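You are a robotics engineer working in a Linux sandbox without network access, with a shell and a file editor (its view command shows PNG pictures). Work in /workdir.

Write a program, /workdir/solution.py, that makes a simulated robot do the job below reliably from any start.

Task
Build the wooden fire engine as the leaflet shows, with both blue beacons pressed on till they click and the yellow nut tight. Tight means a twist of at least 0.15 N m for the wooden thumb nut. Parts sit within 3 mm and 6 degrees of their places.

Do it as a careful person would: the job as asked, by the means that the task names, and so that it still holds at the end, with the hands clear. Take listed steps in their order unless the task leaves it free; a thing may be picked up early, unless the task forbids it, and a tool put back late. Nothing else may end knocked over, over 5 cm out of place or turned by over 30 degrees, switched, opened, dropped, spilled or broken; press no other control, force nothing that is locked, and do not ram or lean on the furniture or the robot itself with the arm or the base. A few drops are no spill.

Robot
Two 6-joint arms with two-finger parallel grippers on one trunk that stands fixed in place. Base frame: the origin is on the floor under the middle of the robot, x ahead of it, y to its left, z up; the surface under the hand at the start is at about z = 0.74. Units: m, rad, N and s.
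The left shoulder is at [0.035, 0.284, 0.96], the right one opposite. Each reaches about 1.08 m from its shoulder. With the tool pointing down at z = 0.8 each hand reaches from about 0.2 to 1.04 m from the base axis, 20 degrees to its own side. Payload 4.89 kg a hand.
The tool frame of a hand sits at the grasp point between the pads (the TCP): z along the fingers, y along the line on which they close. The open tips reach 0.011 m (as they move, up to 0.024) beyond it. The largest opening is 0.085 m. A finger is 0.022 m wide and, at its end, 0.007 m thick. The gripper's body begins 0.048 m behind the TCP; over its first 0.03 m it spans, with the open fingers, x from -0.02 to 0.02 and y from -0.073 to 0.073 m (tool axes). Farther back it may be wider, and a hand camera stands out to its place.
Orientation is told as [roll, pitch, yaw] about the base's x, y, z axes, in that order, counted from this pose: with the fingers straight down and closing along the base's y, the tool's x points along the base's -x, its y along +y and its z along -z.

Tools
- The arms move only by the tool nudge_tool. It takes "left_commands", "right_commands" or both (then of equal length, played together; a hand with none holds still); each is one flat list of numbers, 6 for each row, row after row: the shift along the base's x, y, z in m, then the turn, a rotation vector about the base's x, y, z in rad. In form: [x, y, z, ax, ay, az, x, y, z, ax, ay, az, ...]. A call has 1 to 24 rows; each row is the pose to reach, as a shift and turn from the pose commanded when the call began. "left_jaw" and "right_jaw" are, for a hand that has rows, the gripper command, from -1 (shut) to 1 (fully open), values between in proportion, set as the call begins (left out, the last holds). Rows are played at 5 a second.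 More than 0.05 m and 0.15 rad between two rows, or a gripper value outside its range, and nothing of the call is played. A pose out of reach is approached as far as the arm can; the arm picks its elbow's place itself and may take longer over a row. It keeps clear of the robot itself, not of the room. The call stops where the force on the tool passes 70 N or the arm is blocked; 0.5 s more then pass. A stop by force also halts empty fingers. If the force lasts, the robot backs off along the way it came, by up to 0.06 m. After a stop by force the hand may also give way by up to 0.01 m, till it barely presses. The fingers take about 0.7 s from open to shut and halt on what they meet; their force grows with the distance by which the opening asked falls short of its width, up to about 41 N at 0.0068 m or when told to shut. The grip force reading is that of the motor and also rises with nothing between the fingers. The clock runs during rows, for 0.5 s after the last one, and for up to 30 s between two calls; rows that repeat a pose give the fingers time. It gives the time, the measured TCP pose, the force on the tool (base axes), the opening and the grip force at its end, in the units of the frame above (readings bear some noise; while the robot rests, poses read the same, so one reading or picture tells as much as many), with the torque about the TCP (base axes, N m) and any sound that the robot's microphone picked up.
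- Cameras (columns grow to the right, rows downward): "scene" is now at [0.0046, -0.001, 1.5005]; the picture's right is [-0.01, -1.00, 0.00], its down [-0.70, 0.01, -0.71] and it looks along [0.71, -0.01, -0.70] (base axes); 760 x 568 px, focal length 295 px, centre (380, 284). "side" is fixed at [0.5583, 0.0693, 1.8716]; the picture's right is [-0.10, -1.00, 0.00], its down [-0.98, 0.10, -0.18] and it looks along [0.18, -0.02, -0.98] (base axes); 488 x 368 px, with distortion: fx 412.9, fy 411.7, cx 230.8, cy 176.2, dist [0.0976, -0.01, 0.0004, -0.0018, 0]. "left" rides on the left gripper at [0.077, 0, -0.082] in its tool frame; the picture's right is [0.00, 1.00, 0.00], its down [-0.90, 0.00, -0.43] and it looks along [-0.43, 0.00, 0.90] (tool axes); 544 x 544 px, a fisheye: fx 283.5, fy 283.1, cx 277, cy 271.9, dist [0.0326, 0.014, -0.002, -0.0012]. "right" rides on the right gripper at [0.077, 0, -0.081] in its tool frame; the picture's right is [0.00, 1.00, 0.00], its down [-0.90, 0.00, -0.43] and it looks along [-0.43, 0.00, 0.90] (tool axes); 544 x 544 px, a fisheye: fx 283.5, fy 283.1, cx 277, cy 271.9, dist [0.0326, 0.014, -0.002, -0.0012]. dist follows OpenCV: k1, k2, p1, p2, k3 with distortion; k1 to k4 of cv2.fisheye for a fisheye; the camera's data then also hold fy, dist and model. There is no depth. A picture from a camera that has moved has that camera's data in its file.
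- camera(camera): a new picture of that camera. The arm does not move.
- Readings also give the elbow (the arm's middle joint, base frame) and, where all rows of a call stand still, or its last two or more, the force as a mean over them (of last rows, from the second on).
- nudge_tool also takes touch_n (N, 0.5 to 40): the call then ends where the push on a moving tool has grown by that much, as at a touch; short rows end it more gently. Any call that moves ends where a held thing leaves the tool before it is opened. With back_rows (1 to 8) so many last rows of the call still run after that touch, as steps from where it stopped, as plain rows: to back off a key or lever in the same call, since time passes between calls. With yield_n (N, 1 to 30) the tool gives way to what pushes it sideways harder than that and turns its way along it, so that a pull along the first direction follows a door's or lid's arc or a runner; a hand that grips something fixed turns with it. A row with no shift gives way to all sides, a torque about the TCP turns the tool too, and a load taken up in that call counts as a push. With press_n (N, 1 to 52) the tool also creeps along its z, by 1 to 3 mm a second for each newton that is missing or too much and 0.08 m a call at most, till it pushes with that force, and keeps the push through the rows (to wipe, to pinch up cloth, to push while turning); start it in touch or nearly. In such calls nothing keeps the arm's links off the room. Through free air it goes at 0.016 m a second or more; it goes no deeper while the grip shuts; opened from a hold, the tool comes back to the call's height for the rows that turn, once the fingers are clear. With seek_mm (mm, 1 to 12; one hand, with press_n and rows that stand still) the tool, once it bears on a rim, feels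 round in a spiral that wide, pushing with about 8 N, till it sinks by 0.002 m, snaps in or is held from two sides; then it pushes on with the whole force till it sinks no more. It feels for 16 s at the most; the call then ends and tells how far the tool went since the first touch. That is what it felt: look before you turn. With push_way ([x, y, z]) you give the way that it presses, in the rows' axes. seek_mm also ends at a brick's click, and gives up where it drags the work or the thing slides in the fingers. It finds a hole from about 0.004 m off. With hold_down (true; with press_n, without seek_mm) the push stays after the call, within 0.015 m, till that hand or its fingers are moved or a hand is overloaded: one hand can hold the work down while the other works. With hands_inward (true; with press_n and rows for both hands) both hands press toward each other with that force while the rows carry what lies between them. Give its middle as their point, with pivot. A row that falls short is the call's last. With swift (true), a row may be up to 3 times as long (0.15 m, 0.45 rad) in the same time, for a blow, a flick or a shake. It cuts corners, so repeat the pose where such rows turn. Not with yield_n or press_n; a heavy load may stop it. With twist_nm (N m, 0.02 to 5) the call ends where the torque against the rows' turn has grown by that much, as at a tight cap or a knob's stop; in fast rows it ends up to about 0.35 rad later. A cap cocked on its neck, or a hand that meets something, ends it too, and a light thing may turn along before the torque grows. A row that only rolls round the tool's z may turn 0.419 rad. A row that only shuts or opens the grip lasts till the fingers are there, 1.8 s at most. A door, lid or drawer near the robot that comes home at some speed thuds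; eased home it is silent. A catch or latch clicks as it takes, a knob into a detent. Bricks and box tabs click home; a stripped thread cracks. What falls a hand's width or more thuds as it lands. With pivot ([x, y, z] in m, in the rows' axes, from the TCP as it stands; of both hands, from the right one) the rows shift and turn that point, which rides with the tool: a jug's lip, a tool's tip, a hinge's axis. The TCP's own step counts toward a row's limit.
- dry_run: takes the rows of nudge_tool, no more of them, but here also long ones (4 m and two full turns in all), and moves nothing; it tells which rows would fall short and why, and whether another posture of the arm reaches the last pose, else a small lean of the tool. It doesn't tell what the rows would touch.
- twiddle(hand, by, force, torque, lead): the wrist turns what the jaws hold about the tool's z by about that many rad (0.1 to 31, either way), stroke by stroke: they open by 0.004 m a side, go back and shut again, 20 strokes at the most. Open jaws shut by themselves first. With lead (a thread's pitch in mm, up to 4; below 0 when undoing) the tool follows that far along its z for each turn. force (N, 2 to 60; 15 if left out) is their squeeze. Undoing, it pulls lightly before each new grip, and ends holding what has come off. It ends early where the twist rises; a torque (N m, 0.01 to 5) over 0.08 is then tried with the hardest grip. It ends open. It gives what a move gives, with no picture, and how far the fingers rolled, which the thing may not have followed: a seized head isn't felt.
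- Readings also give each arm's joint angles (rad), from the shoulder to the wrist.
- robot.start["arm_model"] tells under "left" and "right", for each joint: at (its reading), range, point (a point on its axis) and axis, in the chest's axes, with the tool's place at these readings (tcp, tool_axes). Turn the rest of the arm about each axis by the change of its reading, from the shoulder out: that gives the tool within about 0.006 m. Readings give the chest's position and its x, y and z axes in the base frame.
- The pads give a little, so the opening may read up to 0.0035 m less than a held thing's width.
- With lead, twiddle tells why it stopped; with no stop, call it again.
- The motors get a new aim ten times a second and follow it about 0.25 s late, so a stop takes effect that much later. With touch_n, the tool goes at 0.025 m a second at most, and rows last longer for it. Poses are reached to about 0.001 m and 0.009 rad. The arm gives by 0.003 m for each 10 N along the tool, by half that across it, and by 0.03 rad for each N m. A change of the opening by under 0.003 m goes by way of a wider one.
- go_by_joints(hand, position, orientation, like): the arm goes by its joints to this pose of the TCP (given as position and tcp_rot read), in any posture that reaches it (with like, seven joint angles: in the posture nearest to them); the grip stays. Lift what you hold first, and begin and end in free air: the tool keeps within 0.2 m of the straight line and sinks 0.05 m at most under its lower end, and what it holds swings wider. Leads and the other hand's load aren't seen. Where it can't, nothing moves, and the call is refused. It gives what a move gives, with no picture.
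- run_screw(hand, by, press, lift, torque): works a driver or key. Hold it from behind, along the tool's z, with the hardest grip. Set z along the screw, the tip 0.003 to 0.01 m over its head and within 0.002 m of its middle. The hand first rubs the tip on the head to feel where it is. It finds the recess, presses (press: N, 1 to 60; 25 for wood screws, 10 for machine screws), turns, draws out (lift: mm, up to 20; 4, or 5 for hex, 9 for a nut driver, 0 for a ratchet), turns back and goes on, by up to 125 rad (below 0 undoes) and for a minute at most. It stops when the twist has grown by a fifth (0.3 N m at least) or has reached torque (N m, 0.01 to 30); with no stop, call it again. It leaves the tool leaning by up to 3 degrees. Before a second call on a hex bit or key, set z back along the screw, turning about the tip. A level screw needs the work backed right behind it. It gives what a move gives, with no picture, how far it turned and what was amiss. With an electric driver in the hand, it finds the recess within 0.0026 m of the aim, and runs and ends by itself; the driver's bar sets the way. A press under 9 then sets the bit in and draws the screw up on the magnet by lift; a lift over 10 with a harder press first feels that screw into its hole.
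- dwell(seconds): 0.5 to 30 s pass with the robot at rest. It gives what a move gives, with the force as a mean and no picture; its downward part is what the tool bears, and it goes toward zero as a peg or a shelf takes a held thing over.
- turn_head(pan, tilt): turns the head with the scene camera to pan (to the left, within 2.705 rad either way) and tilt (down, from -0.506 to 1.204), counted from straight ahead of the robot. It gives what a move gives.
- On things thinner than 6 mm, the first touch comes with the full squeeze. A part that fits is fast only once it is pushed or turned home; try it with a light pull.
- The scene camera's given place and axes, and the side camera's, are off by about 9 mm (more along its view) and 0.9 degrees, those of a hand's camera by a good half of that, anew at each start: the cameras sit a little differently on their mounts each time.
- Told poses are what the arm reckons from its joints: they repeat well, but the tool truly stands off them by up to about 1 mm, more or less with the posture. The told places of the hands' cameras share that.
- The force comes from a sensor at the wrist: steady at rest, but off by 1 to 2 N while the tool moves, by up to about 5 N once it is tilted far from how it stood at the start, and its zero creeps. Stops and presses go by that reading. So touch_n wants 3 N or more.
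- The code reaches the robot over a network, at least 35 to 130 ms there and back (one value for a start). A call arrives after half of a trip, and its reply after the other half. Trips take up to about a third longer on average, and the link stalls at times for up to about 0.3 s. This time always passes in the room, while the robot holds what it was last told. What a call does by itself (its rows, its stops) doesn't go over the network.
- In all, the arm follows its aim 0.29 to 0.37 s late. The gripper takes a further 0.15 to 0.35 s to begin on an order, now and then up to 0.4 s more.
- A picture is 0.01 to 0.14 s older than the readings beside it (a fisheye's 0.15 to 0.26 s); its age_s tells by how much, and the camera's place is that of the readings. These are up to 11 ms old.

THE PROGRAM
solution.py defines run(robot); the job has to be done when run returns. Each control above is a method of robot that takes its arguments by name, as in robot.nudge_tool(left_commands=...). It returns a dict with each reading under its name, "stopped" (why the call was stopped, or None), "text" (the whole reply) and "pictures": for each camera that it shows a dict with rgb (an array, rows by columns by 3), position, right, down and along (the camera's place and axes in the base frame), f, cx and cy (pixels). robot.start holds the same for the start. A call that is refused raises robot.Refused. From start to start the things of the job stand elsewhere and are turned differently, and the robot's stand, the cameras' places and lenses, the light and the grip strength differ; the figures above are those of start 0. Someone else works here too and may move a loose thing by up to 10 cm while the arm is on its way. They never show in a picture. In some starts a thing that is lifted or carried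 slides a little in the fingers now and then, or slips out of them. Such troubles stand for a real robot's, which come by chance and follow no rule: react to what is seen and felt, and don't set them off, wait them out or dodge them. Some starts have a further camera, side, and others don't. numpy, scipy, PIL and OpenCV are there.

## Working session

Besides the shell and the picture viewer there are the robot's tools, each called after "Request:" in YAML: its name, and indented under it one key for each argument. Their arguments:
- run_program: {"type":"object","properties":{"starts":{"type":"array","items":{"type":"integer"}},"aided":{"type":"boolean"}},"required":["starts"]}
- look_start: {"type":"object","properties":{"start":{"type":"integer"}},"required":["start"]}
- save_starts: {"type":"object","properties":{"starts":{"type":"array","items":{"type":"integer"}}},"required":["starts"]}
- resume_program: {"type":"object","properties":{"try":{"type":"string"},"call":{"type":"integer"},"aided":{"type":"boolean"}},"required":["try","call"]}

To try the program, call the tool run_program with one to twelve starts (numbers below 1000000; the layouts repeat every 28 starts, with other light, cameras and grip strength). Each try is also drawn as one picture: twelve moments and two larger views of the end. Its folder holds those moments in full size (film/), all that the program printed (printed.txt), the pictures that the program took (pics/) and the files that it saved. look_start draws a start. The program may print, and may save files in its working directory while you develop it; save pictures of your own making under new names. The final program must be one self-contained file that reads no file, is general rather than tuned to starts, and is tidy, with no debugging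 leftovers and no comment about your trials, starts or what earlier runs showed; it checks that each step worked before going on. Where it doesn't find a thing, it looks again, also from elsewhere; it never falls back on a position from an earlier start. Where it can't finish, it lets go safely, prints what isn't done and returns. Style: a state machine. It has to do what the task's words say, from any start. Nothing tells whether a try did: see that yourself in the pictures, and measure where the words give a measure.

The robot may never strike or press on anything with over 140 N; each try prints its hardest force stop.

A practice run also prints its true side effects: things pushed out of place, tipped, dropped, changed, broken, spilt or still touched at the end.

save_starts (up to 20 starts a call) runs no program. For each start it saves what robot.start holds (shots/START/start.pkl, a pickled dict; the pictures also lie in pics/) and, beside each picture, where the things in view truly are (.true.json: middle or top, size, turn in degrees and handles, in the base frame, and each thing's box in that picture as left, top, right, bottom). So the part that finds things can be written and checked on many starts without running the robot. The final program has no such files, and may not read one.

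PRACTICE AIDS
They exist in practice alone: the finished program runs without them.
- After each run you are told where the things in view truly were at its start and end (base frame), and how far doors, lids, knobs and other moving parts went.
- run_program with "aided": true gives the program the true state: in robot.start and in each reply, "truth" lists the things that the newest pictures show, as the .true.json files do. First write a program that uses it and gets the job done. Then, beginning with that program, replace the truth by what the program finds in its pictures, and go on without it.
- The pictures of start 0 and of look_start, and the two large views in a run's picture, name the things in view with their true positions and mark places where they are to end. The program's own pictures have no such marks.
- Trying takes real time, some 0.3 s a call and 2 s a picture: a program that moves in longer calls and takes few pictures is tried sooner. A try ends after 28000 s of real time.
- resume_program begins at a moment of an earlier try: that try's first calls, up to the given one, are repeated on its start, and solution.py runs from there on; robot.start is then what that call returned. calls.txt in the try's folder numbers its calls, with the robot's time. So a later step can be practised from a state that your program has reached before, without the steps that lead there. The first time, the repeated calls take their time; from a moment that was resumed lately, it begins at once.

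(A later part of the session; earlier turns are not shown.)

```bash
cd /workdir && cat src/a_geometry.py
```

```text
"""Builds the wooden fire engine of the leaflet with two arms.

The hand cameras are calibrated on the spot, and 3-D models of the parts are fitted to the edges in their
pictures. A planner picks a hand and a grasp that reach both the part and its place without touching anything
else. A state machine (class Builder) takes the leaflet's steps in order and checks each by touch and by sight.
"""
import functools
import itertools
from collections import namedtuple

import cv2
import numpy as np
from scipy.linalg import block_diag
from scipy.spatial import cKDTree
from scipy.spatial.transform import Rotation

MM = 0.001
TABLE = 0.74
UP = np.array([0.0, 0.0, 1.0])
HANDS = ("left", "right")
SIDE = {"left": 1, "right": -1}
OTHER = {"left": "right", "right": "left"}


# ---------------------------------------------------------------------------------------------------- poses

def rotation(vector):
    return Rotation.from_rotvec(vector).as_matrix()


def rotvec(matrix):
    return Rotation.from_matrix(matrix).as_rotvec()


def spin(yaw):
    c, s = np.cos(yaw), np.sin(yaw)
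    return np.array([[c, -s, 0.0], [s, c, 0.0], [0.0, 0.0, 1.0]])


def unit(v):
    return v / (np.linalg.norm(v, axis=-1, keepdims=True) + 1e-12)


def wrap(angle, period=2 * np.pi):
    return (angle + period / 2) % period - period / 2


def ramp(value, low, high):
    return np.clip((value - low) / (high - low), 0, 1)


class Pose:
    """A rigid motion: the turn R, then the shift p."""

    def __init__(self, p=(0, 0, 0), R=None):
        self.p = np.array(p, float)
        self.R = np.eye(3) if R is None else R

    def __matmul__(self, other):
        return Pose(self.R @ other.p + self.p, self.R @ other.R)

    def __call__(self, points):
        return points @ self.R.T + self.p

    def inverse(self):
        return Pose(-self.R.T @ self.p, self.R.T)

    def shifted(self, shift):
        return Pose(self.p + shift, self.R)

    def raised(self, height):
        return self.shifted(UP * height)

    def nudged(self, step):
        """Shifted by step[:3] and turned about its own origin by step[3:]."""
        return Pose(self.p + step[:3], rotation(step[3:]) @ self.R)

    def step_to(self, other):
        return np.r_[other.p - self.p, rotvec(other.R @ self.R.T)]

    @property
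    def yaw(self):
        return np.arctan2(self.R[1, 0], self.R[0, 0])

    @property
    def tilt(self):
        return np.arccos(np.clip(self.R[2, 2], -1, 1))


# --------------------------------------------------------------------------------------------------- solids

class Solids:
    """A set of boxes and cylinders (round about their own z), for sight lines and clearances."""

    def __init__(self, centre=(), axes=(), half=(), is_round=()):
        self.centre = np.reshape(centre, (-1, 3))
        self.axes = np.reshape(axes, (-1, 3, 3))
        self.half = np.reshape(half, (-1, 3))
        self.is_round = np.array(is_round, bool)

    @staticmethod
    def box(low, high, axes=None, is_round=False):
        """One solid from its corners in mm, which count along the given axes."""
        low, high = np.minimum(low, high) * MM, np.maximum(low, high) * MM
        axes = np.eye(3) if axes is None else axes
        return Solids(axes @ (low + high) / 2, axes, (high - low) / 2, [is_round])

    @staticmethod
    def join(groups):
        groups = [Solids(), *groups]
        return Solids(*(np.concatenate([getattr(g, key) for g in groups])
                        for key in ("centre", "axes", "half", "is_round")))

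    def at(self, pose):
        return Solids(pose(self.centre), pose.R @ self.axes, self.half, self.is_round)

    def grown(self, margin):
        return Solids(self.centre, self.axes, self.half + margin, self.is_round)

    def some(self, keep):
        return Solids(self.centre[keep], self.axes[keep], self.half[keep], self.is_round[keep])

    def local(self, points):
        """The points in the axes of each solid, as (solid, axis, point)."""
        axes = self.axes.transpose(0, 2, 1)
        return axes @ points.T - axes @ self.centre[:, :, None]

    def distances(self, points):
        """Signed distances, as (solid, point)."""
        q = np.abs(self.local(points))
        q[self.is_round, 0] = np.hypot(q[self.is_round, 0], q[self.is_round, 1])
        q[self.is_round, 1] = 0
        q -= self.half[:, :, None]
        return np.sqrt((np.maximum(q, 0) ** 2).sum(1)) + np.minimum(q.max(1), 0)

    def hide(self, points, eye):
        """Which of the points can't be seen from the eye."""
        if not len(points):
            return np.zeros(0, bool)
        middle = points.mean(0)
        line = eye - middle
        along = np.clip((self.centre - middle) @ line / (line @ line), 0, 1)
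        aside = np.linalg.norm(self.centre - middle - along[:, None] * line, axis=1)
        near = self.some(aside < np.linalg.norm(self.half, axis=1) + np.linalg.norm(points - middle, axis=1).max())
        origin = near.local(points)
        way = near.local(eye[None]) - origin + 1e-12
        half = near.half[:, :, None]
        one, two = (-half - origin) / way, (half - origin) / way
        enter, leave = np.minimum(one, two).max(1), np.maximum(one, two).min(1)
        r = near.is_round
        o, w = origin[r, :2], way[r, :2]
        a, b, c = (w * w).sum(1), (o * w).sum(1), (o * o).sum(1) - half[r, 0] ** 2
        root = np.sqrt(np.maximum(b * b - a * c, 0))
        enter[r], leave[r] = np.maximum(enter[r], (-b - root) / a), np.minimum(leave[r], (-b + root) / a)
        return (np.maximum(enter, 0) < np.minimum(leave, 1)).any(0)


def tip_reach(width):
    """How far the finger tips stand beyond the TCP at an opening; they swing on links."""
    return np.sqrt(0.05715 ** 2 - (width / 2 - 0.0054) ** 2) - 0.0325


def gripper_solids(width):
    """The gripper with its camera and wrist, in the tool frame."""
    h, tip = width / 2 / MM, tip_reach(width) / MM
    solids = [Solids.box((-20, -42, -105), (20, 42, -54)),
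              Solids.box((-39, -39, -200), (39, 39, -102), is_round=True),
              Solids.box((-57, -17, -130), (-30, 17, -85)),
              Solids.box((35, -8, -132), (70, 8, -104)),
              Solids.box((63, -15, -122), (102, 15, -85))]
    for s in (1, -1):
        solids += [Solids.box((-11, s * h, tip - 38), (11, s * (h + 7.5), tip)),
                   Solids.box((-7.5, s * (h + 7), tip - 42), (7.5, s * (h + 14), tip - 6)),
                   Solids.box((-19.5, s * (h + 1), tip - 56), (19.5, s * (h + 15), tip - 38)),
                   Solids.box((-19.5, s * (h / 2 + 3), -90), (19.5, s * (h + 12), tip - 54)),
                   Solids.box((-14, s * (h + 10), tip - 62), (14, s * (h + 33), tip - 44)),
                   Solids.box((-14, s * (h + 10), -100), (14, s * (63 + h / 4), tip - 62))]
    return Solids.join(solids)


# ---------------------------------------------------------------------------------------- models of the parts

SHARP, SMOOTH, HOLLOW = 0, 1, 2
COLOURS = ("red", "wood", "yellow", "blue", "white", "grey", "black")


class Shape:
    """A part's solids, edges and coloured skin. It is drawn in mm, from the middle of its underside.

    turns: in how many ways it looks the same about its z (0: in any).
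    """

    def __init__(self, name, size, turns):
        self.name, self.size, self.turns = name, np.array(size) * MM, turns
        self.solids = Solids()
        self.edges = np.zeros((0, 14))  # point, tangent, the two faces' normals, kind, feature
        self.limbs = np.zeros((0, 9))   # point on the axis, axis, radius, slope, feature
        self.skin = np.zeros((0, 7))    # point, normal, colour
        self.spacing = 3.0 if max(size) > 100 else 2.5 if max(size) > 62 else 1.8
        self.features = itertools.count()

    def _stations(self, length, spacing):
        count = max(1, int(round(length / spacing)))
        return ((np.arange(count) + 0.5) / count)[:, None]

    def _add(self, table, points, *columns):
        rows = np.hstack([points * MM] + [np.broadcast_to(c, (len(points), np.shape(c)[-1])) for c in columns])
        setattr(self, table, np.vstack([getattr(self, table), rows]))

    def _line(self, a, b, one, two):
        points = a + (b - a) * self._stations(np.linalg.norm(b - a), self.spacing)
        self._add("edges", points, unit(b - a), one, two, [SHARP, next(self.features)])

    def prism(self, corners, z0, z1, colour):
        corners = np.c_[corners, np.zeros(len(corners))]
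        paint = [COLOURS.index(colour)]
        low, span = corners.min(0), np.ptp(corners, axis=0)
        face = np.array([low + span * (u, v, 0) for u in self._stations(span[0], 2 * self.spacing)[:, 0]
                         for v in self._stations(span[1], 2 * self.spacing)[:, 0]])
        for a, b, c in zip(corners, np.roll(corners, -1, 0), np.roll(corners, -2, 0)):
            out = unit(np.cross(b - a, UP))
            self._line(a + UP * z1, b + UP * z1, out, UP)
            self._line(a + UP * z0, b + UP * z0, out, -UP)
            self._line(b + UP * z0, b + UP * z1, out, unit(np.cross(c - b, UP)))
            face = face[(face - a) @ out < -1]
            for z in z0 + (z1 - z0) * self._stations(z1 - z0, 8):
                self._add("skin", a + UP * z + (b - a) * self._stations(np.linalg.norm(b - a), 8), out, paint)
        self._add("skin", face + UP * z1, UP, paint)
        self._add("skin", face + UP * z0, -UP, paint)
        return self

    def block(self, low, high, colour):
        self.solids = Solids.join([self.solids, Solids.box(low, high)])
        corners = [(low[0], low[1]), (high[0], low[1]), (high[0], high[1]), (low[0], high[1])]
        return self.prism(corners, low[2], high[2], colour)

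    def slab(self, colour):
        x, y, z = self.size / MM
        return self.block((-x / 2, -y / 2, 0), (x / 2, y / 2, z), colour)

    def _ring(self, radius, spacing, axes):
        angle = 2 * np.pi * self._stations(max(2 * np.pi * radius, 12 * spacing), spacing)
        return np.cos(angle) * axes[:, 0] + np.sin(angle) * axes[:, 1]

    def _rims(self, profile, origin, axes):
        """The circles at the corners of a profile of (radius, height) that has the wood on its left."""
        axis = axes[:, 2]
        for before, (r, z), after in zip(profile, profile[1:], profile[2:]):
            a, b = unit(np.subtract((r, z), before)), unit(np.subtract(after, (r, z)))
            kind = HOLLOW if a[0] * b[1] < a[1] * b[0] else SMOOTH if a @ b > 0.3 else SHARP
            if kind == HOLLOW and a @ b > 0.3:
                continue
            out = self._ring(r, 0.7 * self.spacing, axes)
            self._add("edges", origin + r * out + z * axis, np.cross(axis, out),
                      a[1] * out - a[0] * axis, b[1] * out - b[0] * axis, [kind, next(self.features)])

    def turned(self, profile, colours, origin=(0, 0, 0), axes=np.eye(3)):
        """A turned piece, from its profile of (radius, height), bottom to top, with one colour a stretch."""
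        origin, axis = np.array(origin, float), axes[:, 2]
        self._rims(profile, origin, axes)
        for (r0, z0), (r1, z1), colour in zip(profile, profile[1:], itertools.cycle(colours.split())):
            length = np.hypot(r1 - r0, z1 - z0)
            if z1 > z0:
                t = self._stations(length, self.spacing)
                self._add("limbs", origin + (z0 + t * (z1 - z0)) * axis, axis, (r0 + t * (r1 - r0)) * MM,
                          [(r1 - r0) / (z1 - z0), next(self.features)])
                r, foot = min(r0, r1), origin @ axes
                self.solids = Solids.join([self.solids, Solids.box(foot + (-r, -r, z0), foot + (r, r, z1), axes, True)])
            for t in self._stations(length, 2 * self.spacing)[:, 0] if length > 2 and colour != "-" else ():
                r, z = r0 + t * (r1 - r0), z0 + t * (z1 - z0)
                out = self._ring(r, 2 * self.spacing, axes)
                self._add("skin", origin + r * out + z * axis, ((z1 - z0) * out - (r1 - r0) * axis) / length,
                          [COLOURS.index(colour)])
        return self

    def drilled(self, places, radius=4.25, top=None):
        """Holes right through; with top, a recess in the face at that height."""
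        z = self.size[2] / MM if top is None else top
        profile = [(radius + 1, z), (radius, z), (radius, 0), (radius + 1, 0)]
        for x, y in places:
            self._rims(profile if top is None else profile[:3], np.array([x, y, 0.0]), np.eye(3))
            self.skin = self.skin[np.hypot(*(self.skin[:, :2] / MM - (x, y)).T) > radius + 1]
        return self

    def outline(self, eye):
        """Points, tangents and feature numbers of the edges that show from the eye, all in the part's frame."""
        e = self.edges
        sight = unit(eye - e[:, :3])
        one, two = (sight * e[:, 6:9]).sum(1) > 0, (sight * e[:, 9:12]).sum(1) > 0
        e = e[np.select([e[:, 12] == SHARP, e[:, 12] == SMOOTH], [one | two, one ^ two], one & two)]
        points, tangents, features = [e[:, :3]], [e[:, 3:6]], [e[:, 13]]
        centre, axis, radius, slope = self.limbs[:, :3], self.limbs[:, 3:6], self.limbs[:, 6:7], self.limbs[:, 7:8]
        height = ((eye - centre) * axis).sum(1, keepdims=True)
        across = eye - centre - height * axis
        cos = (radius + slope * height) / (np.linalg.norm(across, axis=1, keepdims=True) + 1e-9)
        shows = np.abs(cos[:, 0]) < 0.98
        for s in (1, -1) if shows.any() else ():
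            out = cos * unit(across) + s * np.sqrt(np.maximum(1 - cos ** 2, 0)) * np.cross(axis, unit(across))
            points.append((centre + radius * out)[shows])
            tangents.append(unit(axis + slope * out)[shows])
            features.append(self.limbs[shows, 8])
        points, tangents, features = np.vstack(points), np.vstack(tangents), np.concatenate(features)
        seen = ~self.solids.grown(-0.2 * MM).hide(points, eye)
        return points[seen], tangents[seen], features[seen]


BED = 36.0  # the top of the chassis board over the table, mm
CAB_X, POST_X, SCREW_X, REEL_X, STAND_X = -92.0, -46.5, 57.6, 96.0, 131.0


def chassis_shape():
    shape = Shape("chassis", (307, 94, 121), 1)
    shape.block((-150, -28, 16), (150, 28, BED), "wood").drilled([(STAND_X, 0)], 11.55, BED)
    shape.block((-157, -30, 18), (-150, 30, 32), "black")
    for x, y, top in ((CAB_X, 16, 121), (CAB_X, -16, 121), (POST_X, 0, 108), (-10.5, 0, 58), (21.6, 0, 58),
                      (SCREW_X, 0, 119), (REEL_X, 0, 66)):
        shape.turned([(5, BED), (3.75, BED), (3.75, top - 1.5), (2.5, top), (0, top)], "wood", (x, y, 0))
    for x, s in itertools.product((-110, 87), (1, -1)):
        shape.turned([(12, -5.7), (20, -5.7), (21.5, -4), (21.5, 4), (20, 5.7), (12, 5.7)], "black", (x, s * 38, 22),
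                     rotation([-s * np.pi / 2, 0, 0]))
    return shape


def ladder_shape():
    shape = Shape("ladder", (142, 38, 12), 2)
    for s in (1, -1):
        shape.block((-71, 16 * s - 3, 0), (71, 16 * s + 3, 12), "wood")
        shape.block((52 * s - 10, -13, 0), (52 * s + 10, 13, 12), "wood")
    for x in (-28, -14, 0, 14, 28):
        shape.turned([(2, -13), (2, 13)], "wood", (x, 0, 6), rotation([np.pi / 2, 0, 0]))
    x, y = np.abs(shape.edges[:, :2].T) / MM
    shape.edges = shape.edges[(np.abs(y - 13) > 0.1) | (np.abs(x - 52) > 10.1)]
    return shape.drilled([(-52, 0), (52, 0)])


def nut_shape():
    shape = Shape("nut", (28, 32.3, 16), 6)
    shape.solids = Solids.join(Solids.box((-14, -8.08, 0), (14, 8.08, 16), spin(k * np.pi / 3)) for k in range(3))
    corners = [spin((k + 0.5) * np.pi / 3)[:2, 0] * 16.17 for k in range(6)]
    return shape.prism(corners, 0, 16, "yellow").drilled([(0, 0)], 4)


CHASSIS = chassis_shape()
CAB = Shape("cab block", (72, 56, 26), 1).slab("red").drilled([(20, 16), (20, -16)]).drilled([(-16, 0)], 11.6)
WALL = Shape("cab wall", (32, 56, 38), 2).slab("white").drilled([(0, 16), (0, -16)])
ROOF = Shape("cab roof", (68, 56, 11), 1).slab("red").drilled([(18, 16), (18, -16)])
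TANK = Shape("water tank", (66, 56, 36), 2).slab("red").drilled([(18, 0), (-18, 0)])
LOCKER = Shape("locker", (66, 56, 36), 2).slab("grey").drilled([(18, 0), (-18, 0)])
DECK = Shape("deck board", (134, 56, 10), 2).slab("wood").drilled([(52, 0), (-52, 0)])
REST = Shape("ladder rest", (22, 44, 14), 2).slab("white").drilled([(0, 0)])
RING = Shape("turntable ring", (38, 38, 14), 0).turned([(0, 0), (19, 0), (19, 14), (0, 14)], "black").drilled([(0, 0)])
LADDER = ladder_shape()
NUT = nut_shape()
REEL = Shape("hose reel", (34, 34, 26), 0).turned(
    [(0, 0), (17, 0), (17, 3), (15, 3), (15, 23), (17, 23), (17, 26), (0, 26)], "red red - - - red red").drilled([(0, 0)])
BEACON = Shape("beacon", (18, 18, 21), 0).turned([(0, 0), (8.6, 0), (8.6, 17), (4, 21), (0, 21)], "blue")
FIGURE = Shape("firefighter", (22, 22, 61), 0).turned(
    [(0, 0), (10.5, 0), (10.5, 33), (7, 38), (9, 42), (9, 51), (11, 51), (8.5, 55), (7.5, 58), (4, 61), (0, 61)],
    "black black black - wood - yellow yellow yellow yellow")
STOCK = (CAB, WALL, ROOF, TANK, LOCKER, DECK, REST, RING, LADDER, NUT, REEL, BEACON, BEACON, FIGURE, FIGURE)


class Thing:
    """A part and where it is believed to be."""

    def __init__(self, shape, pose):
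        self.shape, self.pose = shape, pose

    @property
    def solids(self):
        return self.shape.solids.at(self.pose)

    @property
    def middle(self):
        return self.pose(UP * self.shape.size[2] / 2)


def solids_of(things):
    return Solids.join(thing.solids for thing in things)
```

```bash
cd /workdir && cat src/b_vision.py
```

```text
# --------------------------------------------------------------------------------------------------- vision

Trace = namedtuple("Trace", "points pixels normals gain features")


class View:
    """A picture of a hand camera. mounts holds, for each hand, how its camera truly sits against the told place."""

    def __init__(self, picture, hand, tool, width, mounts):
        self.hand, self.tool, self.mounts = hand, tool, mounts
        self.told = Pose(picture["position"],
                         rotation(rotvec(np.c_[picture["right"], picture["down"], picture["along"]])))
        self.focal = np.array([picture["f"], picture["fy"]])
        self.centre = np.array([picture["cx"], picture["cy"]])
        self.dist = picture["dist"]
        self.rgb = np.ascontiguousarray(picture["rgb"])
        solids = gripper_solids(width)
        self.fingers = solids.some(solids.centre[:, 2] > -0.1).at(tool)
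        self.slack = Pose()

    @property
    def camera(self):
        return self.told @ self.mounts[self.hand] @ self.slack

    def project(self, points):
        camera = self.camera
        q = (points - camera.p) @ camera.R
        r = np.hypot(q[..., 0], q[..., 1]) + 1e-12
        angle = np.minimum(np.arctan2(r, q[..., 2]), 1.5)
        a2, k = angle * angle, self.dist
        scale = angle * (1 + a2 * (k[0] + a2 * (k[1] + a2 * (k[2] + a2 * k[3])))) / r
        return q[..., :2] * scale[..., None] * self.focal + self.centre

    def covers(self, pixels, border=6):
        rows, columns = self.rgb.shape[:2]
        u, v = pixels[..., 0], pixels[..., 1]
        in_lens = np.linalg.norm((pixels - self.centre) / self.focal, axis=-1) < 1.08
        return in_lens & (u > border) & (v > border) & (u < columns - border) & (v < rows - border)

    def blockers(self, things, margin=1.5 * MM):
        return Solids.join([self.fingers, solids_of(things)]).grown(margin)

    def trace(self, thing, blockers):
        """The thing's visible edge points; gain tells the pixels along the normal for each metre of shift."""
        eye = self.camera.p
        points, tangents, features = thing.shape.outline(thing.pose.inverse()(eye))
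        points, tangents = thing.pose(points), tangents @ thing.pose.R.T
        keep = self.covers(self.project(points)) & (np.abs((unit(eye - points) * tangents).sum(1)) < 0.97)
        keep[keep] = ~blockers.hide(points[keep], eye)
        points, tangents, features = points[keep], tangents[keep], features[keep]
        pixels, flow = self.flow(points)
        along = unit(np.einsum("nk,nkp->np", tangents, flow))
        normals = np.c_[-along[:, 1], along[:, 0]]
        return Trace(points, pixels, normals, np.einsum("nkp,np->nk", flow, normals), features)

    def flow(self, points):
        """The points' pixels, and how these move with the points."""
        pixels = self.project(points)
        return pixels, (self.project(points[:, None] + 1e-5 * np.eye(3)) - pixels[:, None]) / 1e-5

    def edge_peaks(self, trace, reach):
        """The picture's edges along each normal of a trace: their offsets (pixels) and their merits (0 to 1)."""
        steps = np.arange(-reach - 1, reach + 1.01, 0.5)
        tangents = np.c_[trace.normals[:, 1], -trace.normals[:, 0]]
        line = trace.pixels[:, None] + steps[:, None] * trace.normals[:, None]
        left, middle, right = (sample(smoothed(self), line + s * tangents[:, None], cv2.INTER_CUBIC)
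                               for s in (-1.2, 0, 1.2))
        mean = (left + middle + right) / 3
        slope = np.linalg.norm(mean[:, 2:] - mean[:, :-2], axis=2)
        before, here, after = slope[:, :-2], slope[:, 1:-1], slope[:, 2:]
        sideways = np.linalg.norm(right - left, axis=2)[:, 2:-2] / 2.4
        floor = 3.0 + 0.025 * mean[:, 2:-2].mean(2)
        merit = here ** 2 / (here ** 2 + 4 * sideways ** 2 + floor ** 2)
        merit *= (here > before) & (here >= after) & (merit > 0.15)
        merit *= np.sqrt(here / (cv2.dilate(here, np.ones((1, 13), np.uint8)) + 1e-6))
        offset = steps[2:-2] + np.clip(0.25 * (after - before) / np.maximum(2 * here - before - after, 1e-6), -0.3, 0.3)
        best = np.argsort(-merit, axis=1)[:, :4]
        return np.take_along_axis(offset, best, 1), np.take_along_axis(merit, best, 1)


def sample(image, pixels, how=cv2.INTER_LINEAR):
    """The image's values at pixels given as (row, column, 2)."""
    return cv2.remap(image, np.ascontiguousarray(pixels, np.float32), None, how, borderMode=cv2.BORDER_REPLICATE)


def smoothed(view):
    return cv2.GaussianBlur(view.rgb.astype(np.float32), (0, 0), 0.7)


def edge_field(image, blur):
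    """Two channels that tell the way (as a doubled angle) and the clearness of the edge at each pixel."""
    gx, gy = (cv2.Sobel(image, cv2.CV_32F, k, 1 - k, scale=0.125) for k in (1, 0))
    total = np.ones((1, 3), np.float32)
    xx, yy, xy = (cv2.GaussianBlur(cv2.transform(m, total), (0, 0), 0.7) for m in (gx * gx, gy * gy, gx * gy))
    energy = xx + yy
    norm = np.maximum(energy, cv2.GaussianBlur(energy, (0, 0), 1.5)) + (2.0 + 0.007 * cv2.transform(image, total)) ** 2
    return cv2.GaussianBlur(cv2.merge([(xx - yy) / norm, 2 * xy / norm]), (0, 0), blur)


def view_edges(view):
    return edge_field(smoothed(view), 1.0)


def doubled(normals):
    return np.c_[normals[:, 0] ** 2 - normals[:, 1] ** 2, 2 * normals[:, 0] * normals[:, 1]]


def slide(views, thing, others, span, step, turns=(0.0,), ways=np.eye(3)[:2], axis=UP):
    """The best pose on a grid of shifts along two ways and of turns about an axis, and its score."""
    grid = np.arange(-round(span / step), round(span / step) + 1) * step
    shifts = np.array(list(itertools.product(grid, grid))) @ ways
    blockers = [view.blockers(others) for view in views]
    best = (-1.0, thing.pose)
    for turn in turns:
        R = rotation(axis * turn)
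        trial = Thing(thing.shape, Pose(thing.middle + R @ (thing.pose.p - thing.middle), R @ thing.pose.R))
        score, count = np.zeros(len(shifts)), 20
        for view, blocker in zip(views, blockers):
            trace = view.trace(trial, blocker)
            if len(trace.points):
                some = slice(None, None, 1 + len(trace.points) // 150)
                field = sample(view_edges(view), view.project(trace.points[some] + shifts[:, None]))
                score += (field * doubled(trace.normals[some])).sum((1, 2))
                count += field.shape[1]
        if score.max() / count > best[0]:
            best = (score.max() / count, trial.pose.shifted(shifts[score.argmax()]))
    return best


def crowding(trace):
    """A low weight for the edge points that have another edge so close by that the two blur into one."""
    weight = np.ones(len(trace.points))
    i, j = cKDTree(trace.pixels).query_pairs(5.0, output_type="ndarray").T
    gap = np.abs(((trace.pixels[i] - trace.pixels[j]) * trace.normals[i]).sum(1))
    close = ((trace.features[i] != trace.features[j]) & (gap > 0.4) & (gap < 3.0)
             & (np.abs((trace.normals[i] * trace.normals[j]).sum(1)) > 0.9))
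    weight[i[close]] = weight[j[close]] = 0.15
    return weight


def lever(trace, origin):
    """How the edge points move along their normals when their body shifts, or turns about the origin."""
    return np.c_[trace.gain, np.cross(trace.points - origin, trace.gain)]


def match(offsets, merits, expected, blur):
    """For each edge point, where its edge lies in the picture and how sure that is."""
    weights = merits * np.exp(-0.5 * ((offsets - expected[:, None]) / blur) ** 2)
    total = weights.sum(1)
    return (weights * offsets).sum(1) / (total + 1e-9), total / (total + 0.25)


def stiffness(shift_mm, turn_deg, axes=np.eye(3)):
    """A prior on a pose, from its spreads along and about the given axes."""
    both = np.kron(np.eye(2), axes)
    spread = np.r_[np.ones(3) * shift_mm * MM, np.radians(np.ones(3) * turn_deg)]
    return both @ np.diag(spread ** -2.0) @ both.T


ON_TABLE = stiffness((20, 20, 0.3), (0.1, 0.1, 20))


def fit(views, thing, others, prior=ON_TABLE, reaches=(4, 2.5), anchor=None):
    """Moves the thing so that its edges fall on those in the pictures."""
    anchor = anchor or thing.pose
    blockers = [view.blockers(others) for view in views]
    for reach in reaches:
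        rows = []
        for view, blocker in zip(views, blockers):
            trace = view.trace(thing, blocker)
            if len(trace.points) > 3:
                rows.append((lever(trace, thing.pose.p), *view.edge_peaks(trace, reach), crowding(trace)))
        if not rows:
            return
        J, offsets, merits, trust = (np.concatenate(column) for column in zip(*rows))
        step, pull = np.zeros(6), prior @ thing.pose.step_to(anchor)
        for blur in np.geomspace(reach / 2, 0.6, 6):
            target, weight = match(offsets, merits, J @ step, blur)
            weighted = J.T * weight * trust
            step = np.linalg.solve(weighted @ J + prior, weighted @ target + pull)
        thing.pose = thing.pose.nudged(step)


def adjust(views, things, reaches):
    """Fits the things, the cameras' mounts and the arm's small error at each picture all together."""
    mounts = views[0].mounts
    keys = [*HANDS, *views, *things]
    slots = {key: np.arange(6) + 6 * k for k, key in enumerate(keys)}
    anchors = [thing.pose for thing in things]
    for reach in reaches:
        priors = [(stiffness(6, 1), mounts[hand].step_to(Pose())) for hand in HANDS]
        priors += [(stiffness(0.25, 0.04), view.slack.step_to(Pose())) for view in views]
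        priors += [(ON_TABLE, thing.pose.step_to(anchor)) for thing, anchor in zip(things, anchors)]
        rows = []
        for view, thing in itertools.product(views, things):
            if np.linalg.norm(thing.pose.p - view.camera.p) > 0.5:
                continue
            trace = view.trace(thing, view.blockers([t for t in things if t is not thing], 2.5 * MM))
            if len(trace.points) > 10:
                seen = -lever(trace, view.camera.p) @ np.kron(np.eye(2), view.camera.R)
                rows.append((np.r_[slots[view.hand], slots[view], slots[thing]],
                             np.c_[seen, seen, lever(trace, thing.pose.p)], *view.edge_peaks(trace, reach),
                             crowding(trace)))
        step = np.zeros(6 * len(keys))
        for blur in np.geomspace(reach / 2, 0.6, 5):
            A = block_diag(*(prior for prior, _ in priors))
            b = np.concatenate([prior @ way for prior, way in priors])
            for slot, J, offsets, merits, trust in rows:
                target, weight = match(offsets, merits, J @ step[slot], blur)
                weighted = J.T * weight * trust
                A[np.ix_(slot, slot)] += weighted @ J
                b[slot] += weighted @ target
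            step = np.linalg.solve(A, b)
        for hand in HANDS:
            mounts[hand] = mounts[hand] @ Pose().nudged(step[slots[hand]])
        for view in views:
            view.slack = view.slack @ Pose().nudged(step[slots[view]])
        for thing in things:
            thing.pose = thing.pose.nudged(step[slots[thing]])


def calibrate(views, chassis):
    """Finds the cameras' mounts from where each picture shows the roughly known chassis."""
    mounts = views[0].mounts
    rows = []
    for view in views:
        if len(view.trace(chassis, view.blockers([])).points) < 200:
            continue
        score, pose = slide([view], chassis, [], 0.024, 0.002, np.radians([-4, -2, 0, 2, 4]))
        seen = Thing(CHASSIS, pose)
        fit([view], seen, [], stiffness(6, (0.7, 0.7, 3)), (6, 4, 2.5))
        trace = view.trace(seen, view.blockers([]))
        if score > 0.2 and len(trace.points) > 100:
            J = np.zeros((len(trace.points), 18))
            k = 6 * HANDS.index(view.hand)
            J[:, k:k + 6] = -lever(trace, view.camera.p) @ np.kron(np.eye(2), view.camera.R)
            J[:, 12:] = lever(trace, seen.pose.p)
            rows.append((J, J[:, 12:] @ chassis.pose.step_to(seen.pose)))
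    weights, step = np.ones(len(rows)), np.zeros(18)
    for _ in range(12 if rows else 0):
        A = block_diag(stiffness(3, 0.3), stiffness(3, 0.3), 100 * ON_TABLE)
        step = np.linalg.solve(A + sum(w * J.T @ J for w, (J, _) in zip(weights, rows)),
                               sum(w * J.T @ d for w, (J, d) in zip(weights, rows)))
        weights = np.array([1 / (1 + np.mean((J @ step - d) ** 2)) for J, d in rows])
    for k, hand in enumerate(HANDS):
        mounts[hand] = mounts[hand] @ Pose().nudged(step[6 * k:6 * k + 6])
    chassis.pose = chassis.pose.nudged(step[12:] * (1, 1, 0, 0, 0, 1))
    adjust(views, [chassis], (4, 2.5))
```

```bash
cd /workdir && cat src/c_search.py
```

```text
# ------------------------------------------------------------------------------------------- finding things

WORK_AREA = np.array([[0.48, -0.78], [1.30, 0.78]])


def level_grid(area, cell, z):
    x, y = np.meshgrid(np.arange(*area[:, 0], cell), np.arange(*area[:, 1], cell), indexing="ij")
    return np.stack([x, y, np.full_like(x, z)], -1)


def colour_maps(view):
    """For each of COLOURS, how well each pixel fits it. The table serves as the grey card."""
    rgb = smoothed(view)
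    floor = level_grid(np.array([[0.62, -0.5], [1.02, 0.5]]), 0.01, TABLE).reshape(-1, 3)
    floor = floor[view.covers(view.project(floor))]
    floor = floor[~view.blockers([], 3 * MM).hide(floor, view.camera.p)]
    floor = floor[np.argsort(np.linalg.norm(floor - view.camera.p, axis=1))[:1500]]
    card = sample(rgb, view.project(floor)[None])[0] if len(floor) > 50 else rgb[100:300:8, 100:450:8].reshape(-1, 3)
    tint = np.median((card + 1) / (card.mean(1, keepdims=True) + 1), 0)
    r, g, b = cv2.split(np.log(rgb / tint + 10))
    light = rgb.mean(2) / (np.percentile(card.mean(1), 60) + 1)
    warm, golden = r - g, g - b
    red = ramp(warm - golden, 0.12, 0.3) * ramp(warm, 0.1, 0.2)
    yellow = ramp(golden - warm, 0.25, 0.4)
    wood = ramp(golden, 0.08, 0.16) * (1 - red) * (1 - yellow)
    blue = ramp(-warm - golden, 0.18, 0.35)
    plain = (1 - red) * (1 - ramp(golden, 0.1, 0.2))
    maps = (red, wood, yellow, blue, plain * (1 - blue) * ramp(light, 0.6, 1.1),
            plain * (1 - blue) * ramp(light, 0.2, 0.4), plain * ramp(light, 0.85, 0.55))
    return [(255 * m).astype(np.uint8) for m in maps]


def nearest_views(views, thing, count=4):
    """The views that show the thing best."""
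    probes = thing.pose(thing.shape.edges[::15, :3])

    def merit(view):
        shown = view.covers(view.project(probes)) & ~view.blockers([]).hide(probes, view.camera.p)
        return shown.mean() / np.linalg.norm(view.camera.p - thing.middle)
    return sorted(views, key=merit, reverse=True)[:count]


def agreement(views, thing, others):
    """The shares of the thing's edges and of its colours that the pictures bear out."""
    edges, colours = [np.zeros(10)], [np.full(2, 0.5)]
    shape, pose = thing.shape, thing.pose
    points, normals = pose(shape.skin[:, :3]), shape.skin[:, 3:6] @ pose.R.T
    paints = shape.skin[:, 6].astype(int)
    paints[(paints == COLOURS.index("white")) & (normals[:, 2] < 0.5)] = COLOURS.index("grey")
    for view in views:
        blockers, eye = view.blockers(others), view.camera.p
        trace = view.trace(thing, blockers)
        if len(trace.points):
            offsets, merits = view.edge_peaks(trace, 2.5)
            found = (ramp(merits, 0.1, 0.5) * np.exp(-0.5 * (offsets / 1.1) ** 2)).max(1)
            edges.append(found[(crowding(trace) > 0.5) | (np.arange(len(found)) % 4 == 0)])
        pixels = view.project(points)
        shown = view.covers(pixels) & ((unit(eye - points) * normals).sum(1) > 0.3)
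        shown[shown] = ~Solids.join([blockers, thing.solids.grown(-0.3 * MM)]).hide(points[shown], eye)
        for paint in np.unique(paints[shown]):
            colours.append(sample(colour_maps(view)[paint], pixels[None, shown & (paints == paint)])[0] / 255)
    return np.concatenate(edges).mean(), np.concatenate(colours).mean()


def rate(views, thing, others):
    """How sure it is, from 0 to 1, that the thing is where it is believed to be."""
    edges, colours = agreement(views, thing, others)
    return edges * ramp(colours, 0.2, 0.85)


def open_pixels(view, things):
    """A mask of the pixels that show neither the gripper nor any of the things."""
    rows, columns = view.rgb.shape[:2]
    mask = view.covers(np.stack(np.meshgrid(np.arange(columns), np.arange(rows)), -1)).astype(np.uint8)
    solids = Solids.join([view.fingers.grown(3 * MM), solids_of(things).grown(2 * MM)])
    lattice = np.array(list(itertools.product((-1, 0, 1), repeat=3)))
    for centre, axes, half in zip(solids.centre, solids.axes, solids.half):
        cuts = np.ceil(half / 0.03).astype(int)
        for piece in itertools.product(*(np.arange(1 - n, n, 2) for n in cuts)):
            pixels = view.project(centre + (lattice + piece) * half / cuts @ axes.T)
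            cv2.fillConvexPoly(mask, cv2.convexHull(pixels.round().astype(np.int32)), 0)
    return mask.astype(np.float32)


class Plan:
    """Maps of level planes over the table, merged from several views. What lies at a plane's height comes out
    sharp in its map; all else is smeared."""

    def __init__(self, views, known, area=WORK_AREA, cell=2 * MM):
        self.views, self.area, self.cell = views, area, cell
        self.masks = [open_pixels(view, known) for view in views]
        self.levels = {}

    def level(self, height):
        """The edge field and the colour maps at a height over the table."""
        key = int(round(height / 0.005))
        if key not in self.levels:
            grid = level_grid(self.area, self.cell, TABLE + key * 0.005)
            merged = np.zeros(grid.shape[:2] + (2 + len(COLOURS),), np.float32)
            total = np.full(grid.shape[:2], 0.03, np.float32)
            for view, mask in zip(self.views, self.masks):
                eye = view.camera.p
                low, high = ((eye[:2] + [[-0.42], [0.42]] - self.area[0]) / self.cell).astype(int).clip(0)
                part = np.s_[low[0]:high[0], low[1]:high[1]]
                if min(grid[part].shape[:2]) < 4:
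                    continue
                pixels = view.project(grid[part]).astype(np.float32)
                steep = unit(eye - grid[part])[..., 2].astype(np.float32)
                weight = cv2.erode(sample(mask, pixels), None) * ramp(steep, 0.5, 1.0) ** 2
                layers = [sample(m, pixels) / np.float32(255) for m in colour_maps(view)]
                merged[part] += weight[..., None] * np.dstack([edge_field(sample(smoothed(view), pixels), 0.6), *layers])
                total[part] += weight
            self.levels[key] = merged / total[..., None]
        return self.levels[key][..., :2], self.levels[key][..., 2:]

    def candidates(self, shape, rest, count):
        """The likeliest poses of a shape that lies on the table in a given way, from its outline seen from above."""
        points, tangents, _ = shape.outline(rest.inverse()(UP * 0.6))
        points, tangents = rest(points), tangents @ rest.R.T
        height = np.median(points[:, 2])
        level = np.abs(points[:, 2] - height) < 0.012
        skin = shape.skin[shape.skin[:, 3:6] @ rest.R[2] > 0.3]
        edges, colours = self.level(height)
        edges = cv2.split(np.ascontiguousarray(edges))
        spread = rest(skin[:, :3])[:, :2].std(0).mean()
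        colour = cv2.GaussianBlur(colours[..., np.bincount(skin[:, 6].astype(int)).argmax()].copy(), (0, 0),
                                  0.7 * spread / self.cell)
        radius = np.linalg.norm(points[:, :2], axis=1).max()
        reach = int(radius / self.cell) + 2
        turns = shape.turns if abs(rest.R[2, 2]) > 0.9 else 1
        period = 2 * np.pi / max(turns, 1)
        yaws = np.linspace(0, period, int(period * radius / (2 * self.cell)) + 1 if turns else 1, endpoint=False)
        best, best_yaw = np.zeros_like(colour), np.zeros_like(colour)
        for yaw in yaws:
            cells = ((points[level] @ spin(yaw).T)[:, :2] / self.cell).round().astype(int) + reach
            kernel = np.zeros((2 * reach + 1, 2 * reach + 1, 2), np.float32)
            np.add.at(kernel, tuple(cells.T), doubled((tangents[level] @ spin(yaw).T)[:, :2] * (1, -1)) / len(cells))
            score = sum(cv2.filter2D(e, -1, k) for e, k in zip(edges, cv2.split(kernel)))
            best_yaw[score > best] = yaw
            best = np.maximum(best, score)
        best *= ramp(colour, 0.1, 0.5)
        poses = []
        while len(poses) < count and best.max() > 0.04:
            i, j = np.unravel_index(best.argmax(), best.shape)
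            poses.append(Pose([*(self.area[0] + np.array([i, j]) * self.cell), TABLE], spin(best_yaw[i, j])) @ rest)
            cv2.circle(best, (int(j), int(i)), int(0.012 / self.cell), 0, -1)
        return poses

    def bare_table(self):
        """For each cell, the distance to the nearest place that doesn't look like plain table."""
        plain = self.level(0)[1][..., COLOURS.index("grey")] > 0.6
        return cv2.distanceTransform(np.pad(plain, 1).astype(np.uint8), cv2.DIST_L2, 5)[1:-1, 1:-1] * self.cell


def about_turn(thing):
    """The thing's pose after half a turn on the spot."""
    middle = thing.middle
    return Pose(middle, spin(np.pi)) @ Pose(-middle) @ thing.pose


def overlap(one, two):
    if np.linalg.norm(one.middle - two.middle) > (np.linalg.norm(one.shape.size) + np.linalg.norm(two.shape.size)) / 2:
        return False
    return any(a.solids.distances(np.vstack([b.pose(b.shape.skin[:, :3]), b.solids.centre])).min() < -2.5 * MM
               for a, b in ((one, two), (two, one)))


def find_chassis(views):
    """The chassis, to within a centimetre or so, from views that needn't be calibrated."""
    best = (0.2, None)
    for pose in Plan(views, [], cell=5 * MM).candidates(CHASSIS, Pose(), 3):
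        for trial in (Thing(CHASSIS, pose), Thing(CHASSIS, about_turn(Thing(CHASSIS, pose)))):
            fits = [slide([view], trial, [], 0.026, 0.002, np.radians([-4, -2, 0, 2, 4]))
                    for view in nearest_views(views, trial, 2)]
            score = np.mean([score for score, _ in fits])
            if score > best[0]:
                best = (score, Thing(CHASSIS, fits[0][1]))
    return best[1]


SURE = 0.42  # the least rating at which a thing counts as seen


def find_parts(views, wanted, known, area=WORK_AREA, rests=lambda shape: [Pose()]):
    """As many of the wanted shapes as the views show beside the known things."""
    plan = Plan(views, known, area)
    trials = []
    for shape in dict.fromkeys(wanted):
        for rest in rests(shape):
            for pose in plan.candidates(shape, rest, 4 + wanted.count(shape)):
                one_way = shape.turns == 1 or abs(rest.R[2, 2]) < 0.9
                for start in (pose, about_turn(Thing(shape, pose)))[:1 + one_way]:
                    thing = Thing(shape, start)
                    near = nearest_views(views, thing)
                    fit(near, thing, known)
                    trials.append((rate(near, thing, known), thing))
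    found, wanted = [], list(wanted)
    for rating, thing in sorted(trials, key=lambda trial: -trial[0]):
        thing.rating = rating  # DEV
        if rating > SURE and thing.shape in wanted and not any(overlap(thing, other) for other in known + found):
            wanted.remove(thing.shape)
            found.append(thing)
    find_parts.trials = trials  # DEV
    return found
```

```bash
cd /workdir && cat dev/lib0.py dev/common.py dev/e3.py dev/det.py
```

```text
import numpy as np, pickle, cv2, time
from scipy.spatial.transform import Rotation as Rot
R0=np.diag([-1.,1.,-1.])
def ori(roll=0,pitch=0,yaw=0): return Rot.from_euler('xyz',[roll,pitch,yaw]).as_matrix()@R0
class Bot:
    def __init__(s,robot):
        s.r=robot; s.last=robot.start; s.shots=[]
        s.cmd={h:s.pose(h) for h in('left','right')}
    def pose(s,h): return np.array(s.last[h+'_position']),ori(*s.last[h+'_tcp_rot'])
    def move(s,h,p,R=None,jaw=None,step=0.045,hold=1,verbose=True,**kw):
        p0,Ra=s.cmd[h]
        R=Ra if R is None else R
        d=np.array(p,float)-p0; rv=Rot.from_matrix(R@Ra.T).as_rotvec()
        n=max(1,int(np.ceil(max(np.linalg.norm(d)/step,np.linalg.norm(rv)/0.14))))
        done=0
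        while done<n:
            k=min(24-hold,n-done)
            rows=[np.r_[d,rv]*(i+1)/n for i in range(k)]
            done+=k
            if done==n: rows+=[rows[-1]]*hold
            a={h+'_commands':[float(x) for x in np.ravel(rows)]}
            if jaw is not None: a[h+'_jaw']=float(jaw)
            s.last=s.r.nudge_tool(**a,**kw)
            if s.last['stopped']: break
        s.cmd[h]=(np.array(p,float),R) if not (s.last['stopped'] or 'press_n' in kw or 'yield_n' in kw) else s.pose(h)
        L=s.last
        if verbose: print('%.1f'%L['clock'],h,'aim',np.round(p,4),'got',L[h+'_position'],L[h+'_tcp_rot'],'F',L[h+'_contact_force'],'T',L[h+'_ft_torque'],'w',L[h+'_width'],L[h+'_gripper_force'],L['stopped'],list(L.get('pictures',{})))
        return L
    def look(s,c,tag=''):
        r=s.r.camera(camera=c)
        s.shots.append(dict(tag=tag,cam=c,pic=r['pictures'][c],last={k:v for k,v in s.last.items() if k!='pictures'},truth=r.get('truth')))
        return r
    def save(s): pickle.dump(s.shots,open('shots.pkl','wb'))
CAM=np.array([0.077,0,-0.082])
def ik(h,p,R):
    sg=1 if h=='left' else -1
    base=np.array([0.06,0.42*sg,0.96]); z=R[:,2]
    w=np.array(p)-0.242*z-base
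    r=np.hypot(w[0],w[1]); az=np.arctan2(w[1],w[0])+sg*np.arcsin(0.134/r)
    u=np.array([np.cos(az),np.sin(az),0]); n=np.array([-u[1],u[0],0])
    a5=np.cross(z,n); a5/=np.linalg.norm(a5)
    w1=w-0.1*a5; d=np.hypot(w1@u,w1[2])
    c=(d*d-0.425**2-0.392**2)/(2*0.425*0.392)
    q6=np.arctan2(np.cross(a5,-R[:,0])@-z,a5@-R[:,0])*sg
    return dict(q1=-sg*az,d=d,elbow=np.arccos(np.clip(c,-1,1)),q6=q6)
def compose(tilt,yaw): return Rot.from_rotvec([tilt[0],tilt[1],0]).as_matrix()@ori(0,0,yaw)
def split(h,p,R):
    z=R[:,2]; ax=np.cross([0,0,-1.],z); s=np.linalg.norm(ax)
    tilt=ax/(s+1e-12)*np.arctan2(s,-z[2])
    M=Rot.from_rotvec(-tilt).as_matrix()@R@R0.T; yaw=np.arctan2(M[1,0],M[0,0])
    k=ik(h,p,R); near=(k['q6']-k['q1'])*(1 if h=='left' else -1)
    return tilt[:2],yaw+2*np.pi*np.round((near-yaw)/(2*np.pi))
def go(s,h,p,R=None,jaw=None,step=0.045,hold=2,verbose=False,**kw):
    p=np.array(p,float)
    while True:
        p0,Ra=s.pose(h); R=Ra if R is None else R
        t0,y0=split(h,p0,Ra); t1,y1=split(h,p,R)
        n=max(1,int(np.ceil(max(np.linalg.norm(p-p0)/step,(np.hypot(np.linalg.norm(t1-t0),y1-y0))/0.125))))
        k=min(n,22-hold); rows=[]
        for i in range(k):
            f=(i+1)/n
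            rows.append(np.r_[(p-p0)*f,Rot.from_matrix(compose(t0+(t1-t0)*f,y0+(y1-y0)*f)@Ra.T).as_rotvec()])
        if k==n: rows+=[rows[-1]]*hold
        a={h+'_commands':[float(x) for x in np.ravel(rows)]}
        if jaw is not None: a[h+'_jaw']=float(jaw)
        L=s.last=s.r.nudge_tool(**a,**kw)
        if k==n or L['stopped']: break
    if verbose or L['stopped']: print('%.1f'%L['clock'],h,'err',np.round((np.array(L[h+'_position'])-p)*1000,1),np.round(Rot.from_matrix(s.pose(h)[1]@R.T).as_rotvec()*1000),'F',L[h+'_contact_force'],'T',L[h+'_ft_torque'],'w',L[h+'_width'],L[h+'_gripper_force'],L['stopped'])
    return L
Bot.go=go
import glob,pickle,time,os,sys
for f in sorted(glob.glob('/workdir/src/[a-y]_*.py')): exec(compile(open(f).read(),f,'exec'))
np.set_printoptions(precision=2,suppress=True,linewidth=200)
NAMES={'fire engine chassis':CHASSIS,'cab block':CAB,'cab wall':WALL,'cab roof':ROOF,'firefighter figure':FIGURE,'water tank block':TANK,'locker block':LOCKER,'deck board':DECK,'ladder rest':REST,'turntable ring':RING,'toy ladder':LADDER,'hose reel':REEL,'blue beacon':BEACON,'wooden thumb nut':NUT}
def truth(T):
    out=[]
    for t in T:
        s=NAMES[t['name']]; P=Pose([*t['centre'][:2],TABLE],spin(np.radians(t['yaw'])))
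        if s is CHASSIS: P=P@Pose([0.0035,0,0])
        out.append(Thing(s,P))
    return out
def load(f):
    S=pickle.load(open(f,'rb')); T=S[0]['truth'] if '004' not in f else S[-1]['truth']
    m={h:Pose() for h in HANDS}; V=[]
    for s in S:
        if s['tag']=='leaf': continue
        h=s['cam']; L=s['last']
        tool=Pose(L[h+'_position'],Rotation.from_euler('xyz',L[h+'_tcp_rot']).as_matrix()@np.diag([-1.,1,-1]))
        v=View(s['pic'],h,tool,L[h+'_width'],m); v.tag=s['tag']; V.append(v)
    return V,truth(T)
def overlay(view,things,k=3,crop=None,size=None):
    im=cv2.resize(view.rgb,None,fx=k,fy=k,interpolation=cv2.INTER_CUBIC)
    for t in things:
        tr=view.trace(t,view.blockers([o for o in things if o is not t],0.0005))
        for u in tr.pixels: cv2.circle(im,tuple(np.round(((u+.5)*k-.5)*16).astype(int).tolist()),16,(0,255,0),-1,cv2.LINE_AA,4)
    if crop is not None:
        u=(view.project(crop[0])+.5)*k; r=int(crop[1]*283/np.linalg.norm(crop[0]-view.camera.p)*k)
        im=cv2.getRectSubPix(im,(2*r,2*r),(float(u[0]),float(u[1])))
    return cv2.resize(im,(size,size),interpolation=cv2.INTER_AREA) if size else im
def sheet(ims,n,name='/workdir/dev/m.png'):
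    ims=list(ims); ims+=[ims[0]*0]*(-len(ims)%n)
    cv2.imwrite(name,np.vstack([np.hstack(ims[i:i+n]) for i in range(0,len(ims),n)])[:,:,::-1])
def loadcal():
    for f,(m,sl,ps) in pickle.load(open('/workdir/dev/cal.pkl','rb')).items():
        V,T=load(f)
        for h in HANDS: V[0].mounts[h]=Pose(*m[h])
        for v,s in zip(V,sl): v.slack=Pose(*s)
        for t,s in zip(T,ps): t.pose=Pose(*s)
        yield f,V,T
def run(robot):
    b=Bot(robot)
    ch=[t for t in robot.start['truth'] if 'chassis' in t['name']][0]; c=np.array(ch['centre'])
    b.go('right',[0.5,-0.5,1.08],ori())
    for h,sg in(('left',1),('right',-1)):
        for x,y,z,lean,yaw in((.76,.52,1,0,0),(.78,.30,.99,0,1.1),(.80,.10,1,0,-.2),(.86,.24,.99,0,-1.57),(.88,.08,1,.3,-2.9),(.93,.44,1,.2,-2.8)):
            b.go(h,[x,y*sg,z],compose([0,-lean],yaw*sg)); b.look(h,'survey')
        for dx,dy,lean,yaw in((-.01,.12,.3,-3.0),(0,.1,.3,-1.57),(-.02,.1,.2,0)):
            b.go(h,[c[0]+dx,c[1]+dy*sg,0.92],compose([-.4*lean*sg,-lean],yaw*sg)); b.look(h,'ch')
        b.go(h,[0.5,0.5*sg,1.08],ori())
    b.shots[0]['truth']=robot.start['truth']
    b.save()
from common import *
ims=[]
for f in sorted(glob.glob('runs/006*/shots.pkl')):
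    V,T=load(f); t0=time.time(); S=[v for v in V if v.tag=='survey']
    ch=find_chassis(S); e0=ch.pose.step_to(T[0].pose)*1000
    t1=time.time(); calibrate(V,ch); t2=time.time()
    F=find_parts(V,list(STOCK),[ch]); t3=time.time()
    def good(t): return any(o.shape is t.shape and np.linalg.norm(o.pose.p-t.pose.p)<0.005 and (not t.shape.turns or abs(wrap(o.pose.yaw-t.pose.yaw,2*np.pi/t.shape.turns))<0.1) for o in T)
    print(f,e0[[0,1,5]],'%.1f %.1f %.1f'%(t1-t0,t2-t1,t3-t2),len(F),'bad',[(t.shape.name,round(t.rating,2),t.pose.p) for t in F if not good(t)])
    print('   low',[(t.shape.name,round(float(t.rating),2)) for t in F[-4:]],'false',[(t.shape.name,round(float(r),2)) for r,t in sorted(find_parts.trials,key=lambda x:-x[0]) if not good(t)][:5])
    e,c=Plan(S,[ch]+F).level(0); im=np.dstack([c[...,1]+np.linalg.norm(e,axis=2),c[...,5]*0.6,c[...,4]*0.6]); ims.append((im.clip(0,1)*255).astype(np.uint8)[::-1,::-1])
sheet(ims[:6],2)
```

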